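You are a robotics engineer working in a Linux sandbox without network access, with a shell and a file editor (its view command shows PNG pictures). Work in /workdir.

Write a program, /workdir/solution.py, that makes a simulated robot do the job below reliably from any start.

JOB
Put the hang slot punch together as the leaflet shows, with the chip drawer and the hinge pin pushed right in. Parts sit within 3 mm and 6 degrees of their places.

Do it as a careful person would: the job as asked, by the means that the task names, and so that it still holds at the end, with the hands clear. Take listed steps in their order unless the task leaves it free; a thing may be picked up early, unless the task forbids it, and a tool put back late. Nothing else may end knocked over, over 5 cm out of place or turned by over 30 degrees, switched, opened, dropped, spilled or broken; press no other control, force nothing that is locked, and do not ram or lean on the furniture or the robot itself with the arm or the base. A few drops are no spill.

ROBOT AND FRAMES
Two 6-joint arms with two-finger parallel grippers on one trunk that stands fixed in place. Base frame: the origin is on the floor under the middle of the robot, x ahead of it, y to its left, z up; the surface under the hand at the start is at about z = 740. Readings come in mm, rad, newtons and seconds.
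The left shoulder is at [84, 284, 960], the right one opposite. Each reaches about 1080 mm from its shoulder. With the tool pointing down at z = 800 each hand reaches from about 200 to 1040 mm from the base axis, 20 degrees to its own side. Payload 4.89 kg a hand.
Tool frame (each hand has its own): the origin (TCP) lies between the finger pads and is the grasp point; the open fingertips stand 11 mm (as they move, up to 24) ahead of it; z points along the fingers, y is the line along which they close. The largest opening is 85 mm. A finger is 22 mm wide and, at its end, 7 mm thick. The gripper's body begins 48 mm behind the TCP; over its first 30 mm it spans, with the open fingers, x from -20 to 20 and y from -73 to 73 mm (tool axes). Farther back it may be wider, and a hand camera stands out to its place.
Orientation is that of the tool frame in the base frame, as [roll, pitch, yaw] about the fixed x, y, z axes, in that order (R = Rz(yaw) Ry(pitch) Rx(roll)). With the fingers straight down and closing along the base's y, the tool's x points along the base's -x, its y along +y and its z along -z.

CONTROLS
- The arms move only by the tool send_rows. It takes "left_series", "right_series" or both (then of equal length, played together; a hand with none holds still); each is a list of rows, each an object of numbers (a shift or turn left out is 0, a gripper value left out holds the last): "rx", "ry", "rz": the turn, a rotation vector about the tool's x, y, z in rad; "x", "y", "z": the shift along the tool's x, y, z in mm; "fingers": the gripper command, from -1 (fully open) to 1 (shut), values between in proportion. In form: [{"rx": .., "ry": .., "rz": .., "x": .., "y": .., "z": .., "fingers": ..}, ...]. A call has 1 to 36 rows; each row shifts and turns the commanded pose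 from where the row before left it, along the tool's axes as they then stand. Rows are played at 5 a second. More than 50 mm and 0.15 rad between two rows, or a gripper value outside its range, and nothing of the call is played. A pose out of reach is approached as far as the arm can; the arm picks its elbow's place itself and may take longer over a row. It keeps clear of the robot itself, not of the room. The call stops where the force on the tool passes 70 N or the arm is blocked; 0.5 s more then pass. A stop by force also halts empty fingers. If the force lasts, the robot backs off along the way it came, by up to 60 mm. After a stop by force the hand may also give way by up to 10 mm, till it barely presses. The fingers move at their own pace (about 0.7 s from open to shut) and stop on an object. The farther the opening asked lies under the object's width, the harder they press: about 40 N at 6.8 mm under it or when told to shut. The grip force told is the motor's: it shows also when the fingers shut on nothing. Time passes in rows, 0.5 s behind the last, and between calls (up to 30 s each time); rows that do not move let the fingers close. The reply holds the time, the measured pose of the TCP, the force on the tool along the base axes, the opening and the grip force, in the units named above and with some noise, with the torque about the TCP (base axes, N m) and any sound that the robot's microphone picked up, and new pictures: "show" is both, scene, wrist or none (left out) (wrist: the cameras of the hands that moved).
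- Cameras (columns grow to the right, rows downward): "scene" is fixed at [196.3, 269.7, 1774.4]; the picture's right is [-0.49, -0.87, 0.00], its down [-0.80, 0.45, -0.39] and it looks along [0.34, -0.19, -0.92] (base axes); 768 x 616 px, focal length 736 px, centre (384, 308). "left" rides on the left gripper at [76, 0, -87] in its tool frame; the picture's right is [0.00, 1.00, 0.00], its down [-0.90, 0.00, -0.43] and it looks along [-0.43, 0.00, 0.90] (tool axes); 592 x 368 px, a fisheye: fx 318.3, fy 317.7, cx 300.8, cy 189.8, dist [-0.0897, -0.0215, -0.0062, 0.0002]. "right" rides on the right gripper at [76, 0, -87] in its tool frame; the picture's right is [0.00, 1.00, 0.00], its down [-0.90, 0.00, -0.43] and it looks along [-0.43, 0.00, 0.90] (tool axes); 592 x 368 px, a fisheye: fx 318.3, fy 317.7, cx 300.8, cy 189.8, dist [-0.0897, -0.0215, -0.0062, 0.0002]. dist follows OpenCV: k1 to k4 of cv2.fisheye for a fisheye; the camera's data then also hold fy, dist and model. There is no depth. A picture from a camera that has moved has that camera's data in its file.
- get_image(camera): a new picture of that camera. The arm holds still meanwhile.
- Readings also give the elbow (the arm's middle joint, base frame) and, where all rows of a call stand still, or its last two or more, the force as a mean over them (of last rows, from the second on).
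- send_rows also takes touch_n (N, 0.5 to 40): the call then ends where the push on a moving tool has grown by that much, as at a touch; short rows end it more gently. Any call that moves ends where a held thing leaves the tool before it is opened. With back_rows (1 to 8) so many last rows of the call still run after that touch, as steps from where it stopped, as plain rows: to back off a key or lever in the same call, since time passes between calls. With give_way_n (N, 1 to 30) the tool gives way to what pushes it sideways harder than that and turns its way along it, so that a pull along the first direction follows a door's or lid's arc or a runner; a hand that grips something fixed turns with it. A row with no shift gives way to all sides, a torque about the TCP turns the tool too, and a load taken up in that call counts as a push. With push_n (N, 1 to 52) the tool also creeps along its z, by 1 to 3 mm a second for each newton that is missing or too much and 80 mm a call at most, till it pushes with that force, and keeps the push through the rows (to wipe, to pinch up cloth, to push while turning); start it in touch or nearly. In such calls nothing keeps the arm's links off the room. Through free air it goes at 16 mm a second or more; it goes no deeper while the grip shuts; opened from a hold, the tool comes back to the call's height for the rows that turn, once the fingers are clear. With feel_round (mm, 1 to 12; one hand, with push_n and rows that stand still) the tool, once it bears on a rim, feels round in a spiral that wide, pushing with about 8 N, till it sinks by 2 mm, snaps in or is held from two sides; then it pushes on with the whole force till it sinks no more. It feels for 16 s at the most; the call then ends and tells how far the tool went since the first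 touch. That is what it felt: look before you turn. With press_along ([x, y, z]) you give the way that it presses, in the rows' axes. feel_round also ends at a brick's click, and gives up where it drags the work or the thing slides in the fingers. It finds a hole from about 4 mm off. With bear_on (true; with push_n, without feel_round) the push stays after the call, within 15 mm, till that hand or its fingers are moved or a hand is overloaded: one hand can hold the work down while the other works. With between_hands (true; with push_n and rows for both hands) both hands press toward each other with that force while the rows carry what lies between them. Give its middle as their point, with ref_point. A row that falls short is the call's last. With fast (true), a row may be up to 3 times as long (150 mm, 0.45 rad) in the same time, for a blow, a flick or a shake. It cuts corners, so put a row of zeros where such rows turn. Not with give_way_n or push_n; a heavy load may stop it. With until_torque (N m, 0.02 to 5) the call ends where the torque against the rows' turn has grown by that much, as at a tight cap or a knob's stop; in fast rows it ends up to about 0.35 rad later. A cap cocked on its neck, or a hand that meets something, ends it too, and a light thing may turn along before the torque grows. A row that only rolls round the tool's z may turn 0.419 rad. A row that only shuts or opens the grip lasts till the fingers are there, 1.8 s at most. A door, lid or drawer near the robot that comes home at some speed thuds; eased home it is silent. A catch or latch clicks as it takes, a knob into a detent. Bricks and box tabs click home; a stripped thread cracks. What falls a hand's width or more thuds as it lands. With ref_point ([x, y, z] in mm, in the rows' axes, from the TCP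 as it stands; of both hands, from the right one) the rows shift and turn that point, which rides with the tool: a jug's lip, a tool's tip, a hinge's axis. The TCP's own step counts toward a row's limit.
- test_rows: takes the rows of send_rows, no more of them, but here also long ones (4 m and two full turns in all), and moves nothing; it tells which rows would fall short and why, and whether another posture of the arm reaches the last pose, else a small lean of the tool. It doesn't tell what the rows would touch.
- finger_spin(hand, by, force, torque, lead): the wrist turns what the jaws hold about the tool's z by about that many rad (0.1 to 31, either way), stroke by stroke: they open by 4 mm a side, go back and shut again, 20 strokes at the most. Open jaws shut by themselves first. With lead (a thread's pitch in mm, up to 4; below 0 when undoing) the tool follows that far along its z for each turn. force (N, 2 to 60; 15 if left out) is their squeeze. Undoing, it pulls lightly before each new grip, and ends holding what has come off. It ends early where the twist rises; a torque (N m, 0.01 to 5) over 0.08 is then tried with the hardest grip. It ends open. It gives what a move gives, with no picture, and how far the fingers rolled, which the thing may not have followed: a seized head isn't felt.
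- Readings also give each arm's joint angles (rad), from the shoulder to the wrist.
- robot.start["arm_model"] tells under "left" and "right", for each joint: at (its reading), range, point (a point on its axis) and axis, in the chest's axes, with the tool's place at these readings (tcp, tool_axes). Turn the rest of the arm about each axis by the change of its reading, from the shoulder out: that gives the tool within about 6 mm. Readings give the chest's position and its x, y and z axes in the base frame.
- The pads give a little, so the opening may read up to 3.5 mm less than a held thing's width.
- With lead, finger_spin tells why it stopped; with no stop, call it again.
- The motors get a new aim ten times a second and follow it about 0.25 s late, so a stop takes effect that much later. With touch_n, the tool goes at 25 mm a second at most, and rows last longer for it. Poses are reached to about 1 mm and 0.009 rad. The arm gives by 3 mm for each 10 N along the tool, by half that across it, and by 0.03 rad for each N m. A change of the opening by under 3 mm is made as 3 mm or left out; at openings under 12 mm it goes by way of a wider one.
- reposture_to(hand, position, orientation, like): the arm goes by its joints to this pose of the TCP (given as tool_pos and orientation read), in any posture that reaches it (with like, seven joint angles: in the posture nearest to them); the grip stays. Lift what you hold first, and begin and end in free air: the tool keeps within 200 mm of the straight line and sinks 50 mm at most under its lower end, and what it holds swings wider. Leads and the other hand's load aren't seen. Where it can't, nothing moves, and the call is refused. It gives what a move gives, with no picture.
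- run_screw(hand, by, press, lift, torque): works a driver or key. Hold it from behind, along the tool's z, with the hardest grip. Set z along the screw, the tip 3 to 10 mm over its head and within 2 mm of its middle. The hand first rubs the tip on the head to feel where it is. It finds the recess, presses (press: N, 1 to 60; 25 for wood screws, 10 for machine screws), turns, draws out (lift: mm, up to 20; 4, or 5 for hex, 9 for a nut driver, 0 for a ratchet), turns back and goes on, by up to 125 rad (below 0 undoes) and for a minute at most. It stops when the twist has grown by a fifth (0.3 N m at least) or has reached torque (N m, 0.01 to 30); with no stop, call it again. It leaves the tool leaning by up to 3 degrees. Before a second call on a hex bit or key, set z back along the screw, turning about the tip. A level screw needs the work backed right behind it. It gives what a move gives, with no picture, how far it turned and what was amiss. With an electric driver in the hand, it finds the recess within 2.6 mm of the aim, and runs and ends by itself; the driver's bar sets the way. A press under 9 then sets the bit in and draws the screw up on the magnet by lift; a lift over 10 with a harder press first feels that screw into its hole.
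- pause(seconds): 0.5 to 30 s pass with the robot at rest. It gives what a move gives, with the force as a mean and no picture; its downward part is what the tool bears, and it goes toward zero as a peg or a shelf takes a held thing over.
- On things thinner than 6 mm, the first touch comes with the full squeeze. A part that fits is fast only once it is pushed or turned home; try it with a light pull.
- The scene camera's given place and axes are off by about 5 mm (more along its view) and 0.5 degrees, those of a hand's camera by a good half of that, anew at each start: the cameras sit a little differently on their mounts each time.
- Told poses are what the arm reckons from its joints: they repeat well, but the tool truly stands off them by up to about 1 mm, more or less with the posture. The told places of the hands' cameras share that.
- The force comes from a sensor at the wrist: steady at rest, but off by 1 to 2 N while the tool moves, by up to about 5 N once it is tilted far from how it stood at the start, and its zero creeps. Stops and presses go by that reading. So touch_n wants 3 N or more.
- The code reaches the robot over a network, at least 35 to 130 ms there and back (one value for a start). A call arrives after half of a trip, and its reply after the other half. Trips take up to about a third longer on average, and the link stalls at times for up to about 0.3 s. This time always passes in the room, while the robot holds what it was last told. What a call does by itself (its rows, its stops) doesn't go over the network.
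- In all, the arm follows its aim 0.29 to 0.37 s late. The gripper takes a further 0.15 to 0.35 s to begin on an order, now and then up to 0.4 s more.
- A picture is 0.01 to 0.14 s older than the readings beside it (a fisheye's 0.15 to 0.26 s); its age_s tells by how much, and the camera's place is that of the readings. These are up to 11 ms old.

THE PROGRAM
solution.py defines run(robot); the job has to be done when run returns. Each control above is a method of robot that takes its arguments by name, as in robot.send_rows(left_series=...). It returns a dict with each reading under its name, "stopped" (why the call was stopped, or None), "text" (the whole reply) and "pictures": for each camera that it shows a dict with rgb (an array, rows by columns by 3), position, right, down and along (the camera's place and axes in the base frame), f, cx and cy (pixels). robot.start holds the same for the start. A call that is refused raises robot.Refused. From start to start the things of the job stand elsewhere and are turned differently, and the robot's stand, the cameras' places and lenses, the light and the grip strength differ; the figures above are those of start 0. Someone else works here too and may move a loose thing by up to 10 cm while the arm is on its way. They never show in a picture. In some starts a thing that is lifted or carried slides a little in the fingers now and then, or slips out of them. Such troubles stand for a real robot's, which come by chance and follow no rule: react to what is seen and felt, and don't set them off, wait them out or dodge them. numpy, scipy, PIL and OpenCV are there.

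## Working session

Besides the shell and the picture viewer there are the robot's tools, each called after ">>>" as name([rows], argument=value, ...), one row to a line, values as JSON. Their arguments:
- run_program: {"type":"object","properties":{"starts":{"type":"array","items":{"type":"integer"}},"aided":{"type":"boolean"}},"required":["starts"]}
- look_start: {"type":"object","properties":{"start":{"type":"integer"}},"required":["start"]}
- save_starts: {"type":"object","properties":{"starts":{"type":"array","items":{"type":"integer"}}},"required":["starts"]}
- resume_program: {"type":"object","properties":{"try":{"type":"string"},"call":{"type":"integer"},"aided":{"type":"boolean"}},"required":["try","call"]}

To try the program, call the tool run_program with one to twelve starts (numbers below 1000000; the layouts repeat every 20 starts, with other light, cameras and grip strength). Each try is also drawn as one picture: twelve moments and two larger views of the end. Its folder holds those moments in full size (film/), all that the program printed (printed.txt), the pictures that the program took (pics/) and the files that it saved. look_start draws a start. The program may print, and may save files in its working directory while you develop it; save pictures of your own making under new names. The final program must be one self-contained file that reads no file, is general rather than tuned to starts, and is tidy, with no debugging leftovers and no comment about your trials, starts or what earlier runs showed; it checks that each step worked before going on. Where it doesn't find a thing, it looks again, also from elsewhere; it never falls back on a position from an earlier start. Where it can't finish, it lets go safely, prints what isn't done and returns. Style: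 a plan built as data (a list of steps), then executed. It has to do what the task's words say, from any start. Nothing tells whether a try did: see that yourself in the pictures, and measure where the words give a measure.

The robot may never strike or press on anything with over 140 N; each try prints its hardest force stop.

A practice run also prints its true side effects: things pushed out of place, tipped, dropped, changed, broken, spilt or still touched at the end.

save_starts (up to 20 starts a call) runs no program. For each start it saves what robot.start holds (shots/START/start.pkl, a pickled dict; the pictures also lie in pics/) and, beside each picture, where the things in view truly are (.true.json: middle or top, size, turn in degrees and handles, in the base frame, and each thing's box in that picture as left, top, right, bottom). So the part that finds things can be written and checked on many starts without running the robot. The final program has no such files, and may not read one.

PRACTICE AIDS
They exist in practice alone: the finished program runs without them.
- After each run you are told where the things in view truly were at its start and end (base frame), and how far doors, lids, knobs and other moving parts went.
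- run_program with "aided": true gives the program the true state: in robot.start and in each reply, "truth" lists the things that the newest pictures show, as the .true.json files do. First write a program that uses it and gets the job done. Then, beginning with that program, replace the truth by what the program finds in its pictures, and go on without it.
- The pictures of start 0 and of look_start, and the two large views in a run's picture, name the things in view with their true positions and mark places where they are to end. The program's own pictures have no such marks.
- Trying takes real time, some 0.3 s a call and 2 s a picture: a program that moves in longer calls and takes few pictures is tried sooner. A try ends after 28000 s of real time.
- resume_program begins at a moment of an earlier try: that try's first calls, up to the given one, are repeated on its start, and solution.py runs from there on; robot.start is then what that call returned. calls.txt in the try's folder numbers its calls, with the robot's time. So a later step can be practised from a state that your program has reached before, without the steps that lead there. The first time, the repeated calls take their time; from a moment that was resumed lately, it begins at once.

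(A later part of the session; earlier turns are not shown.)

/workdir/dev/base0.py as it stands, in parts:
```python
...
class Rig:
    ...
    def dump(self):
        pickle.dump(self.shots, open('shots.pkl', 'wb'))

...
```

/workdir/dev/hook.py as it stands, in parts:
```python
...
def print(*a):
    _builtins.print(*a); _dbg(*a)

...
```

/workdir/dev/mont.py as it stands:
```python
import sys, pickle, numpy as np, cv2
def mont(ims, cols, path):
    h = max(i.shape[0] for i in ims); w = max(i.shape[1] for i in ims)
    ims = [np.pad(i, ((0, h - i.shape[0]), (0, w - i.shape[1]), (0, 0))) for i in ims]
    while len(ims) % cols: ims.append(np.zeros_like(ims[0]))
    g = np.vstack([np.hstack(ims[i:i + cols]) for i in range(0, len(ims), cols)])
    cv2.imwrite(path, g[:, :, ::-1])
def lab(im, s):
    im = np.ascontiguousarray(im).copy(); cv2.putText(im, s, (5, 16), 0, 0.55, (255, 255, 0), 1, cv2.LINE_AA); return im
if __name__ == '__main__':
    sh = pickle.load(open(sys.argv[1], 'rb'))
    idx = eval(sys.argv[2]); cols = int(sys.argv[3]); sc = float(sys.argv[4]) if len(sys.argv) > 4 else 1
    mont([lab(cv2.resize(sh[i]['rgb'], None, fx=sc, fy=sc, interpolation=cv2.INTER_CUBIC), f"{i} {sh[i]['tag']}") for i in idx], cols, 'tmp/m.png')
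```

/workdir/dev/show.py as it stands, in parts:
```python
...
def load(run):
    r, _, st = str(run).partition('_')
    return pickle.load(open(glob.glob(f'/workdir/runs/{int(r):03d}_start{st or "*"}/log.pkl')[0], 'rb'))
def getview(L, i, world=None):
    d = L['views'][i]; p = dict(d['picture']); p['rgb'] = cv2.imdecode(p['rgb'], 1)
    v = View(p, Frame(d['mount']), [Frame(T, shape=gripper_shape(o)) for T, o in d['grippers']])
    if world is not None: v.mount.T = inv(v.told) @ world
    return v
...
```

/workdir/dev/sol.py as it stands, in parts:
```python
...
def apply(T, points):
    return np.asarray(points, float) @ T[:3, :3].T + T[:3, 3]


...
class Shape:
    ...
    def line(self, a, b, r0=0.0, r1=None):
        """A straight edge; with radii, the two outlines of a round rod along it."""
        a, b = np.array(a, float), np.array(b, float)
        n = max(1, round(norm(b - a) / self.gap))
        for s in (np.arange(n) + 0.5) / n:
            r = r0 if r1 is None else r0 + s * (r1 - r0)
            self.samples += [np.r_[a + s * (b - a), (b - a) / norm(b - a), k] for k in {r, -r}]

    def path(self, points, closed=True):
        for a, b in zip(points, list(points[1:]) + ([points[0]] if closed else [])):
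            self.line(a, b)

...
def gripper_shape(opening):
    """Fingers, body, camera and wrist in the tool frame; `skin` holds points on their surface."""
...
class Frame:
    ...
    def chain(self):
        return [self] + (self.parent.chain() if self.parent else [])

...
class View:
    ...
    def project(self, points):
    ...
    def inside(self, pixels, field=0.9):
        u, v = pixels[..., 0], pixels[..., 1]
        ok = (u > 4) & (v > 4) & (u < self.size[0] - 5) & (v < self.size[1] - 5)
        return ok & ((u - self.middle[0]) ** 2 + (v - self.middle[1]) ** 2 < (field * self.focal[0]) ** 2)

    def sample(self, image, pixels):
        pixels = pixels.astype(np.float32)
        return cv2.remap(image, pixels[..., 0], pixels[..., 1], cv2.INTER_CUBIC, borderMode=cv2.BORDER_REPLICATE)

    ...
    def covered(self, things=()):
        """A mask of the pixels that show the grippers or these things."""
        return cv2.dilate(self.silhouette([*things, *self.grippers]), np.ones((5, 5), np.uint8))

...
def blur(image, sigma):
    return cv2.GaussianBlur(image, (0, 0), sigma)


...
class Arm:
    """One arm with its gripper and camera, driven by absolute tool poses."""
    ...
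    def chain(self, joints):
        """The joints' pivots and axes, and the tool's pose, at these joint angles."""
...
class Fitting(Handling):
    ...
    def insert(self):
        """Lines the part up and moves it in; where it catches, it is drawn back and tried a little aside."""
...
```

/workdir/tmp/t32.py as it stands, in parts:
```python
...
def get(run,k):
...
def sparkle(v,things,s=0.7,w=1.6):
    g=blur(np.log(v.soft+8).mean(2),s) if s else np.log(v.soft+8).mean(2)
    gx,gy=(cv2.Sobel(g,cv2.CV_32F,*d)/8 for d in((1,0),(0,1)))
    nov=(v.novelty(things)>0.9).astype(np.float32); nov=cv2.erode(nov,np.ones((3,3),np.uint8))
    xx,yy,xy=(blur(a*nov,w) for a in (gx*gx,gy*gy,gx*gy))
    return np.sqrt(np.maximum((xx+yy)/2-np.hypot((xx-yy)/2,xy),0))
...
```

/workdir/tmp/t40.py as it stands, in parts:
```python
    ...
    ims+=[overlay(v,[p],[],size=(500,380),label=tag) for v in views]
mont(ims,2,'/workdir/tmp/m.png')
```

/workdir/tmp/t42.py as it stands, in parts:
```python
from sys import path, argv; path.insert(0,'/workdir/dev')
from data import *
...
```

```bash
cd /workdir && export OMP_NUM_THREADS=1 OPENBLAS_NUM_THREADS=1 && cat > tmp/t50.py <<'E'
import sys; sys.path.insert(0,'/workdir/dev')
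from sol import *
import pickle,re
np.set_printoptions(suppress=True,linewidth=200,precision=2)
out,start=pickle.load(open('/workdir/runs/014_start2/probe.pkl','rb'))
class R: pass
r=R(); r.start=start
arms={n:Arm(r,dict(start),n) for n in ('left','right')}
rows=[]
for name,T,q,rep in out:
    t=rep['text']
    if q is None: continue
    lab=0 if 'every row' in t else 1 if "robot's body" in t else 2
    piv,ax,M=arms[name].chain(q)
    s=arms[name].side
    m=re.search(r'short by ([\d.]+) mm',t)
    rows.append((lab,s,T,q,piv,float(m.group(1)) if m else 0))
pickle.dump(rows,open('/workdir/tmp/probe_rows.pkl','wb'))
print(len(rows))
import cv2
img=np.full((1000,1500,3),255,np.uint8)
for k,(title,f) in enumerate([('tcp',lambda r:r[2][:3,3]),('wrist3',lambda r:r[4][5]),('wrist2',lambda r:r[4][4]),('wrist1',lambda r:r[4][3]),('elbow',lambda r:r[4][2]),('cam',lambda r:apply(r[2],(85,0,-95)))]):
    ox,oy=(k%3)*500,(k//3)*500
    cv2.putText(img,title,(ox+10,oy+20),0,0.6,(0,0,0))
    px=lambda x,y:(int(ox+120+y*0.5),int(oy+350-x*0.5))
    for v in range(-200,701,100):
        cv2.line(img,px(-200,v),px(600,v),(220,220,220)); 
    for v in range(-200,601,100): cv2.line(img,px(v,-200),px(v,700),(220,220,220))
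    cv2.circle(img,px(0,0),5,(0,0,0),-1);cv2.circle(img,px(60,420),5,(0,0,0),-1)
    for r in rows:
        p=f(r); cv2.circle(img,px(p[0],p[1]*r[1]),2,[(0,160,0),(0,0,255),(255,0,0)][r[0]],-1)
cv2.imwrite('/workdir/tmp/m.png',img)
E
python3 tmp/t50.py
```

```text
844
```

View /workdir/tmp/m.png

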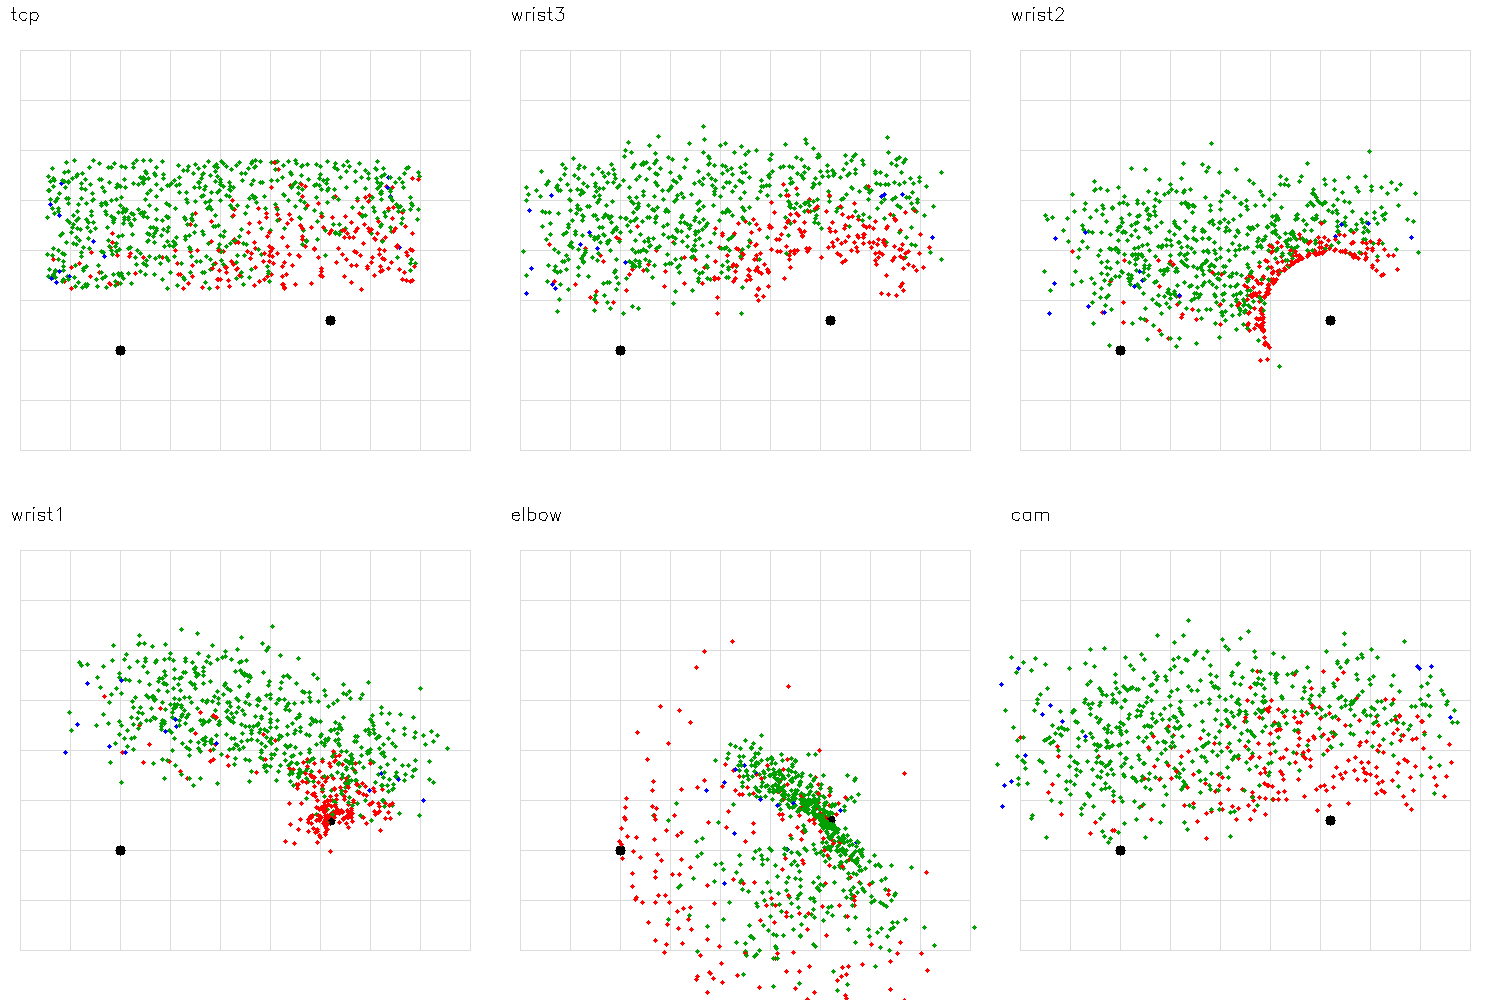

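```bash
cd /workdir && export OMP_NUM_THREADS=1 OPENBLAS_NUM_THREADS=1 && cat > tmp/t51.py <<'E'
import sys; sys.path.insert(0,'/workdir/dev')
from sol import *
import pickle,re
np.set_printoptions(suppress=True,linewidth=200,precision=2)
rows=pickle.load(open('/workdir/tmp/probe_rows.pkl','rb'))
import cv2
img=np.full((1000,1500,3),255,np.uint8)
def rad(p,s): return math.hypot(p[0]-60,p[1]*s-420)
sk=gripper_shape(85).skin
def hand(r): return apply(r[2],sk)
def trunk(r):
    h=hand(r); return h[np.argmin(h[:,0]+np.maximum(abs(h[:,1])-60,0))]
fs=[('r wrist2 / z',lambda r:(rad(r[4][4],r[1]),r[4][4][2]-900)),
    ('r wrist2 / r tcp',lambda r:(rad(r[4][4],r[1]),rad(r[2][:3,3],r[1]))),
    ('r wrist2 / min r hand',lambda r:(rad(r[4][4],r[1]),min(rad(p,r[1]) for p in hand(r)))),
    ('far: hand x / y',lambda r:(trunk(r)[0],trunk(r)[1]*r[1]+200) if rad(r[4][4],r[1])>230 else None),
    ('far: hand x / z',lambda r:(trunk(r)[0],trunk(r)[2]-700) if rad(r[4][4],r[1])>230 else None),
    ('r wrist2 / elbow',lambda r:(rad(r[4][4],r[1]),r[3][2]*140))]
for k,(title,f) in enumerate(fs):
    ox,oy=(k%3)*500,(k//3)*500
    cv2.putText(img,title,(ox+10,oy+20),0,0.6,(0,0,0))
    px=lambda x,y:(int(ox+30+x),int(oy+470-y))
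    for v in range(0,451,50):
        cv2.line(img,px(0,v),px(450,v),(220,220,220)); cv2.line(img,px(v,0),px(v,450),(220,220,220))
    for r in rows:
        p=f(r)
        if p and -20<p[0]<460 and -20<p[1]<460: cv2.circle(img,px(*p),2,[(0,160,0),(0,0,255),(255,0,0)][r[0]],-1)
cv2.imwrite('/workdir/tmp/m.png',img)
E
python3 tmp/t51.py
```

```text
(no output)
```

View /workdir/tmp/m.png

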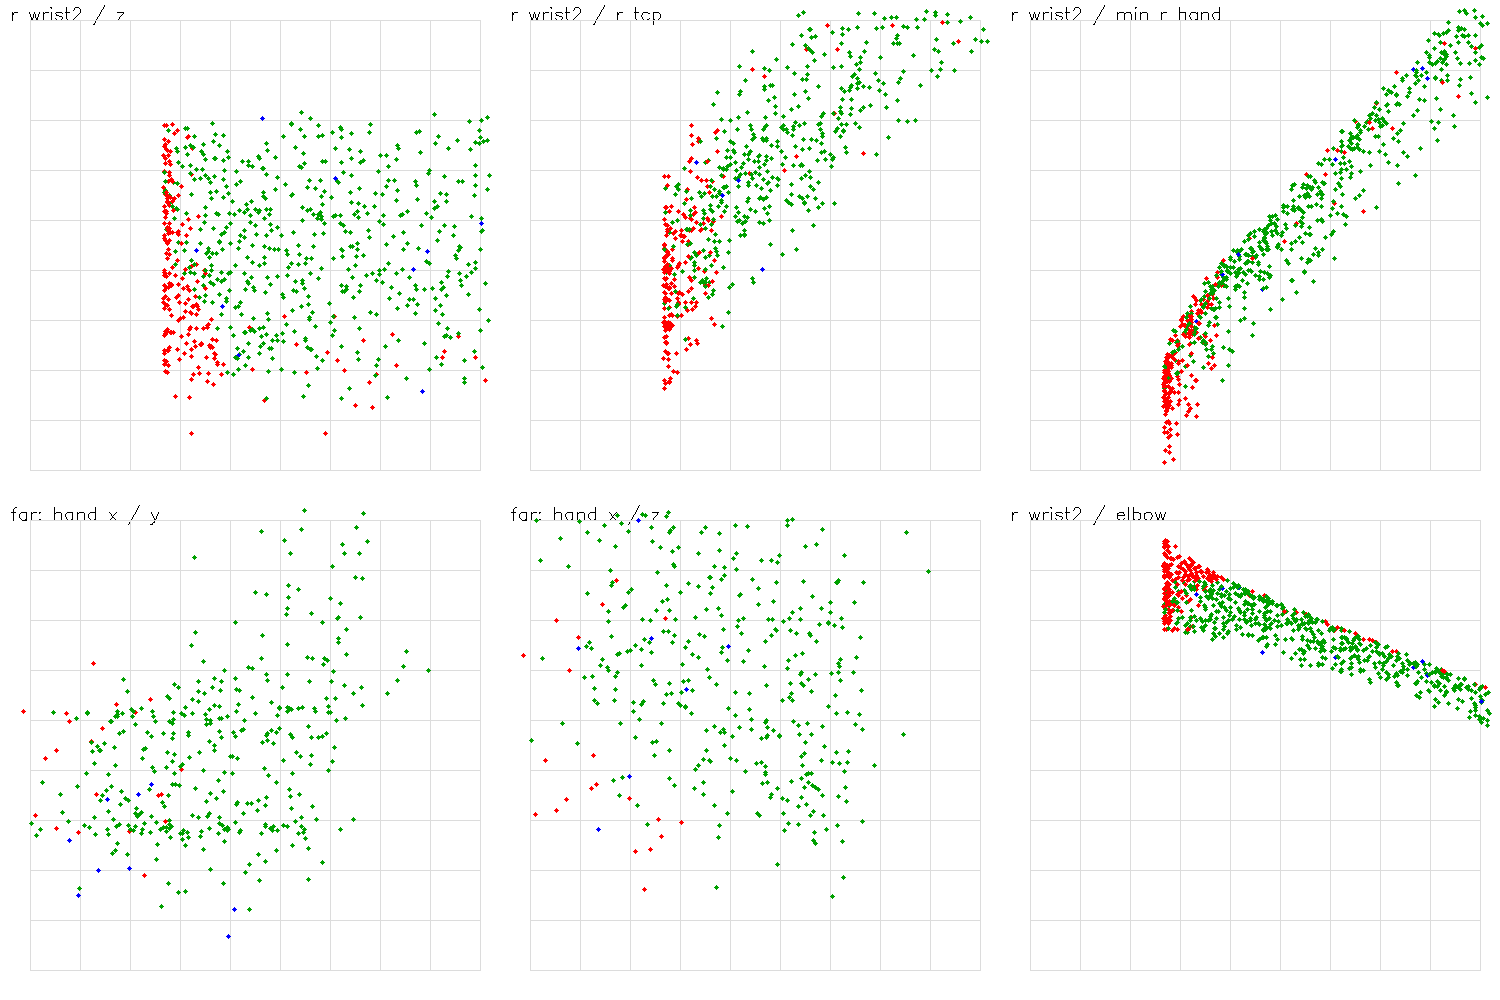

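```bash
cd /workdir && grep -n "spring" runs/013_start88/debug.txt | head -60 | cut -c1-220; cat dev/show.py | head -70; cat tmp/t41* | head -50
```

```text
38:[39]     return spring [375.   2. 753.] 0.87 
39:[39]     return spring [375.   2. 753.] 0.87 taken
77:[129] == return spring
78:[134] found return spring [372.3   3.  753.1] [0.002 0.001 1.   ] 24 [0.69 0.54] 0.58
86:[156]   track return spring [0.58 0.41 0.26 0.22 0.16 0.15] [ 1.105 -0.254 -0.148 -0.015 -0.023 -0.006]
87:[156]   inspect return spring 0.58 [0.16 0.27] [-0.148  1.134  0.028] [0.75 0.59] [473.778  -7.311 745.801   0.001  -0.      0.001]
88:[156] == return spring
107:[174]     return spring [455. 173. 753.] 0.43 
108:[174]     return spring [457. 135. 753.] 0.37 
109:[174]     return spring [527.  35. 753.] 0.33 
111:[178] found return spring [459.8 166.9 751.5] [-1.  0. -0.] -16 [0.24 0.26] 0.05
112:[182] found return spring [460.2 139.3 751.7] [-1. -0.  0.] 3 [0.38 0.28] 0.09
113:[186] found return spring [515.1  41.3 770.9] [-1. -0. -0.] 179 [0.33 0.84] 0.03
114:[191]   track return spring [0.15 0.11] [-0.075  0.414  0.972 -0.014 -0.015  0.   ]
115:[191] found return spring [477.1  10.1 788.8] [ 0.017 -0.012  1.   ] 0 [0.31 0.32] 0.32
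116:[196]   track return spring [0.07 0.06] [ 0.195  0.866 11.827  0.072 -0.011  0.   ]
117:[196] found return spring [476.4   9.6 799.2] [0.013 0.072 0.997] 0 [0.47 0.25] 0.24
118:[200]   track return spring [ 0.13  0.09  0.06  0.04  0.04  0.02 -0.  ] [-0.284 -0.277  0.488  0.024 -0.     0.005]
119:[200] found return spring [476.7   9.2 787.7] [0.003 0.024 1.   ] 0 [0.4  0.18] 0.3
120:[205] found return spring [472.8 -57.3 764.7] [-1.  0. -0.] -11 [0.1 0.3] 0.03
142:[226] found return spring [459.9 172.5 752. ] [-1.  0. -0.] -58 [0.27 0.3 ] 0.09
143:[230] found return spring [502.9  47.7 751.7] [-1. -0.  0.] 87 [0.33 0.34] 0.06
144:[234] found return spring [459.6 139.6 751.7] [-1.  0.  0.] 1 [0.28 0.29] 0.07
145:[239]   track return spring [0.12 0.08] [ 0.136 -0.321  0.187 -0.01  -0.013 -0.   ]
146:[239] found return spring [477.6   9.1 787.9] [ 0.015 -0.01   1.   ] 0 [0.37 0.25] 0.29
147:[244]   track return spring [0.07 0.06 0.07] [ 0.232 -1.515  8.561 -0.051 -0.011 -0.003]
148:[244] found return spring [476.9   8.6 796. ] [ 0.013 -0.049  0.999] 0 [0.26 0.29] 0.24
149:[248]   track return spring [0.1  0.08 0.09 0.07 0.1  0.07 0.09] [ 0.293 -1.058 -0.118 -0.047  0.002 -0.002]
150:[248] found return spring [477.1   8.9 787.2] [ 0.001 -0.048  0.999] 0 [0.29 0.18] 0.27
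151:[253] found return spring [472.4 -52.5 764.8] [-1.  0. -0.] -10 [0.35 0.28] 0.07
152:[253] return spring: the return spring is not to be seen
153:[253] == return spring
173:[274] found return spring [264.4 156.9 753.2] [ 0.001 -0.     1.   ] 12 [0.66 0.55] 0.47
174:[279] found return spring [427.5  11.6 770.8] [-1.  0.  0.] 93 [0.38 0.35] 0.06
175:[283] found return spring [578.2 116.7 775.6] [-1. -0. -0.] -147 [0.15 0.25] 0.05
176:[288]   track return spring [0.13 0.12] [-0.08  -0.205 -0.348 -0.003  0.011 -0.   ]
177:[288] found return spring [477.5   9.5 787.6] [-0.01  -0.001  1.   ] 0 [0.35 0.35] 0.3
178:[292]   track return spring [0.07 0.08 0.07] [-0.244 -0.277 12.832  0.002  0.017  0.   ]
179:[292] found return spring [477.3   9.1 800.6] [-0.016  0.002  1.   ] 0 [0.28 0.39] 0.25
180:[297]   track return spring [0.11 0.07 0.07 0.08 0.11 0.1 ] [ 0.658  0.03  15.578  0.012 -0.004 -0.003]
181:[297] found return spring [477.3   9.7 802.6] [0.006 0.014 1.   ] 0 [0.4  0.19] 0.28
182:[302] found return spring [473.1 -56.2 770.9] [-1. -0.  0.] 0 [0.27 0.57] 0.09
204:[324] found return spring [ 505.8 -109.5  751.8] [-1.  0.  0.] 101 [0.21 0.29] 0.06
205:[328] found return spring [ 369.2 -258.7  752. ] [-1. -0.  0.] 22 [0.32 0.42] 0.07
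206:[332]   track return spring [0.15 0.11] [ 0.654  0.79   0.3    0.037 -0.037 -0.002]
207:[332] found return spring [477.9  10.1 788.1] [0.038 0.038 0.999] 0 [0.28 0.37] 0.32
208:[337]   track return spring [0.09 0.06 0.05] [-0.851 -0.214  9.852 -0.009  0.058  0.001]
209:[337] found return spring [476.4   9.4 796.9] [-0.056 -0.009  0.998] 0 [0.37 0.31] 0.26
210:[341]   track return spring [0.09 0.07 0.06 0.08 0.12 0.1  0.13] [ 0.439  0.467 24.788  0.005 -0.061  0.004]
211:[341] found return spring [476.7  10.1 812. ] [0.063 0.006 0.998] 0 [0.24 0.21] 0.3
212:[346] found return spring [476.6 -54.2 752. ] [-1.  0.  0.] -96 [0.44 0.31] 0.09
213:[346] return spring: the return spring is not to be seen
214:[346] == return spring
235:[369] found return spring [ 444.  -189.7  751.6] [-1.  0. -0.] -11 [0.25 0.23] 0.05
236:[372] found return spring [493.8 -51.6 751.8] [-1.  0.  0.] 177 [0.27 0.28] 0.13
237:[376] found return spring [437.  -53.8 751.9] [-1. -0. -0.] -80 [0.38 0.33] 0.09
238:[380]   track return spring [0.12 0.14] [ 0.059  0.04   3.589  0.015 -0.027  0.001]
239:[380] found return spring [477.4   9.5 791.3] [0.028 0.016 0.999] 0 [0.23 0.26] 0.31
240:[385]   track return spring [0.07 0.06 0.04] [ 0.673  0.207  9.083  0.01  -0.026  0.001]
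241:[385] found return spring [477.2   9.7 796.4] [0.028 0.011 1.   ] 0 [0.46 0.29] 0.24
"""show.py RUN 'fit indices or name' [cols] : overlays of logged fits"""
import sys, pickle, glob; sys.path.insert(0, '/workdir/dev')
from sol import *
from mont import mont, lab
np.set_printoptions(suppress=True, linewidth=200)
KINDS = {k.name: k for k in (BODY, DRAWER, DIE, GUIDE, SPRING, HEAD, LEVER, PIN)}
SH = {n: k.shape for n, k in KINDS.items()}; SH['mat'] = mat_shape()
def load(run):
    r, _, st = str(run).partition('_')
    return pickle.load(open(glob.glob(f'/workdir/runs/{int(r):03d}_start{st or "*"}/log.pkl')[0], 'rb'))
def getview(L, i, world=None):
    d = L['views'][i]; p = dict(d['picture']); p['rgb'] = cv2.imdecode(p['rgb'], 1)
    v = View(p, Frame(d['mount']), [Frame(T, shape=gripper_shape(o)) for T, o in d['grippers']])
    if world is not None: v.mount.T = inv(v.told) @ world
    return v
def overlay(v, things, blockers=(), size=(560, 420), whole=False, label='', first_only=False, gam=0.65):
    P = []
    for t in things:
        pts, tan = v.visible(t.shape, t.world, [o for o in (*things, *blockers, *v.grippers) if o is not t])
        if len(pts):
            n, off, w = v.edges(pts, tan, 2); P.append(np.c_[v.project(pts), off, w])
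    box = (P[0] if first_only else np.vstack(P))[:, :2] if P else None
    if whole or not P: lo, hi = np.zeros(2, int), v.size
    else: lo, hi = np.maximum(box.min(0) - 20, 0).astype(int), np.minimum(box.max(0) + 20, v.size).astype(int)
    im = v.rgb[lo[1]:hi[1], lo[0]:hi[0]]; sc = min(size[0] / im.shape[1], size[1] / im.shape[0])
    im = (255 * (cv2.resize(im, None, fx=sc, fy=sc, interpolation=cv2.INTER_CUBIC) / 255.) ** gam).astype(np.uint8)
    for x, y, off, w in (np.vstack(P) if P else []):
        c = (0, 0, 255) if w == 0 else ((0, 255, 0) if abs(off) < 0.7 else (255, 0, 0))
        cv2.circle(im, tuple(int(round(a * 8)) for a in (np.array([x, y]) - lo + 0.5) * sc - 0.5), 6, c, -1, cv2.LINE_AA, 3)
    return lab(im, label)
def fit_images(L, k, **kw):
    f = L['fits'][k]
    things = [Frame(T, shape=SH[n]) for n, T, _, _ in f['things']]; bl = [Frame(T, shape=SH[n]) for n, T in f['blockers']]
    return [overlay(getview(L, i, W), things, bl, label=f"f{k} v{i} " + ' '.join(f"{t[0].split()[-1]} {t[3]:.2f}" for t in f['things']), **kw) for i, W in f['views']]
if __name__ == '__main__':
    L = load(sys.argv[1])
    if len(sys.argv) == 2:
        last = None
        for k, f in enumerate(L['fits']):
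            key = ([i for i, _ in f['views']], [t[0].split()[-1] for t in f['things']])
            if key != last: print(f"\nf{k}", *key, 'call', L['views'][key[0][0]]['call'], end=' ')
            print('/'.join(f'{t[3]:.2f}' for t in f['things']), end=' '); last = key
        print()
    else:
        ims = []
        for a in sys.argv[2].split(','):
            ims += [overlay(getview(L, int(a[1:])), [], label=a, size=(592, 420))] if a[0] == 'v' else fit_images(L, int(a), whole='w' in sys.argv[4:], first_only='f' in sys.argv[4:])
        mont(ims, int(sys.argv[3]) if len(sys.argv) > 3 else 3, '/workdir/tmp/m.png')
from t32 import *
for i,(run,k) in enumerate(D):
    if i%2!=int(argv[1]): continue
    b,f,views,T=get(run,k); t0=time.time()
    parts=b.parts
    if k==323: parts=[p for p in b.parts if p.kind is SPRING]
    f.assign(parts,views)
    print(run,k,round(time.time()-t0),[(p.name.split()[-1],None if p.T is None else float(round(min([norm(p.centre-t['centre']) for t in T if t['name']==p.name],default=-1),1))) for p in b.parts],flush=True)
```

```bash
cd /workdir && export OMP_NUM_THREADS=1 OPENBLAS_NUM_THREADS=1 && cat tmp/t32.py && cat > tmp/t52.py <<'E'
import sys; sys.path.insert(0,'/workdir/dev')
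from data import *
run=sys.argv[1]; p=np.array(eval(sys.argv[2]),float); a,b=int(sys.argv[3]),int(sys.argv[4])
L=load(run); ims=[]
for i,d in enumerate(L['views']):
    if not a<=d['call']<=b or d['picture'].get('dist') is None: continue
    v=getview(L,i); px=v.project(p)
    if not v.inside(px,1.0): continue
    u,w=np.int32(px); pad=cv2.copyMakeBorder(v.rgb,40,40,40,40,0)
    im=cv2.resize(pad[w+10:w+70,u+10:u+70],(240,240),interpolation=cv2.INTER_CUBIC)
    sp=v.sparkle([]); s=float(v.sample(blur(sp,2),px[None,None])[0,0])
    ims.append(lab(im,f"v{i} c{d['call']} {s:.3f} in{int(v.inside(px,.8))} cov{v.covered()[w,u]}"))
mont(ims,6,'/workdir/tmp/m.png')
E
python3 tmp/t52.py 13_88 "(264,157,754)" 0 280
```

```text
from sys import path, argv; path.insert(0,'/workdir/dev')
from t31 import *
D=pickle.load(open('/workdir/tmp/large.pkl','rb'))
def get(run,k):
    fn=f'/workdir/tmp/sit_{run}_{k}.pkl'
    if not os.path.exists(fn):
        b,f,views,T=situation(run,k)
        pickle.dump((b.mat.T,b.body.T,[dict(rgb=v.rgb,W=v.world,g=[(g.T,next(o for o in range(90) if gripper_shape(o) is g.shape)) for g in v.grippers],f=v.focal,m=v.middle,d=v.bend) for v in views],T),open(fn,'wb'))
    M,B,vs,T=pickle.load(open(fn,'rb')); body=Part(BODY); body.put(B); b=fake(Frame(M,shape=mat_shape()),body)
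    views=[View(dict(rgb=d['rgb'],right=d['W'][:3,0],down=d['W'][:3,1],along=d['W'][:3,2],position=d['W'][:3,3],f=d['f'][0],fy=d['f'][1],cx=d['m'][0],cy=d['m'][1],dist=d['d']),Frame(np.eye(4)),[Frame(T_,shape=gripper_shape(o)) for T_,o in d['g']]) for d in vs]
    for p,P in zip(b.parts,D[run,k]):
        if P is not None: p.lay(P)
    return b,Finder(b),views,T
def sparkle(v,things,s=0.7,w=1.6):
    g=blur(np.log(v.soft+8).mean(2),s) if s else np.log(v.soft+8).mean(2)
    gx,gy=(cv2.Sobel(g,cv2.CV_32F,*d)/8 for d in((1,0),(0,1)))
    nov=(v.novelty(things)>0.9).astype(np.float32); nov=cv2.erode(nov,np.ones((3,3),np.uint8))
    xx,yy,xy=(blur(a*nov,w) for a in (gx*gx,gy*gy,gx*gy))
    return np.sqrt(np.maximum((xx+yy)/2-np.hypot((xx-yy)/2,xy),0))
if __name__=='__main__':
  ims=[]
  for run,k in D:
    b,f,views,T=get(run,k)
    grid=lattice(apply(b.mat.T,(-6,0,7)),(192,590),2); maps=[];seen=[]
    for v in views:
        px=v.project(grid); sp=blur(sparkle(v,b.known(),0),2)
        ok=v.inside(px,0.8)&(v.sample(v.covered(b.known()),px)==0)
        maps.append(v.sample(sp,px).clip(1e-4)); seen.append(ok)
    maps=np.array(maps); seen=np.array(seen); n=seen.sum(0)
    gm=np.exp((np.log(maps)*seen).sum(0)/np.maximum(n,1))*(n>0)
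    true=[np.array(t['centre']) for t in T if 'spring' in t['name']]
    out=[]
    for pl in peaks(gm,6,0,8):
        d=min(norm(grid[pl][:2]-t[:2]) for t in true)
        out.append(f"{'*' if d<10 else ''}{gm[pl]*1000:.0f}({n[pl]})"+(f'@{(grid[pl]-b.mat.T[:3,3])[:2].round()}' if d>=10 and len(out)<3 else ''))
    print(run,k,*out)
    ims.append(np.uint8(np.clip(gm.T[::-1,::-1]*6000,0,255)))
  cv2.imwrite('/workdir/tmp/m.png',np.vstack([np.hstack(ims[i:i+3]) for i in range(0,12,3)]))
```

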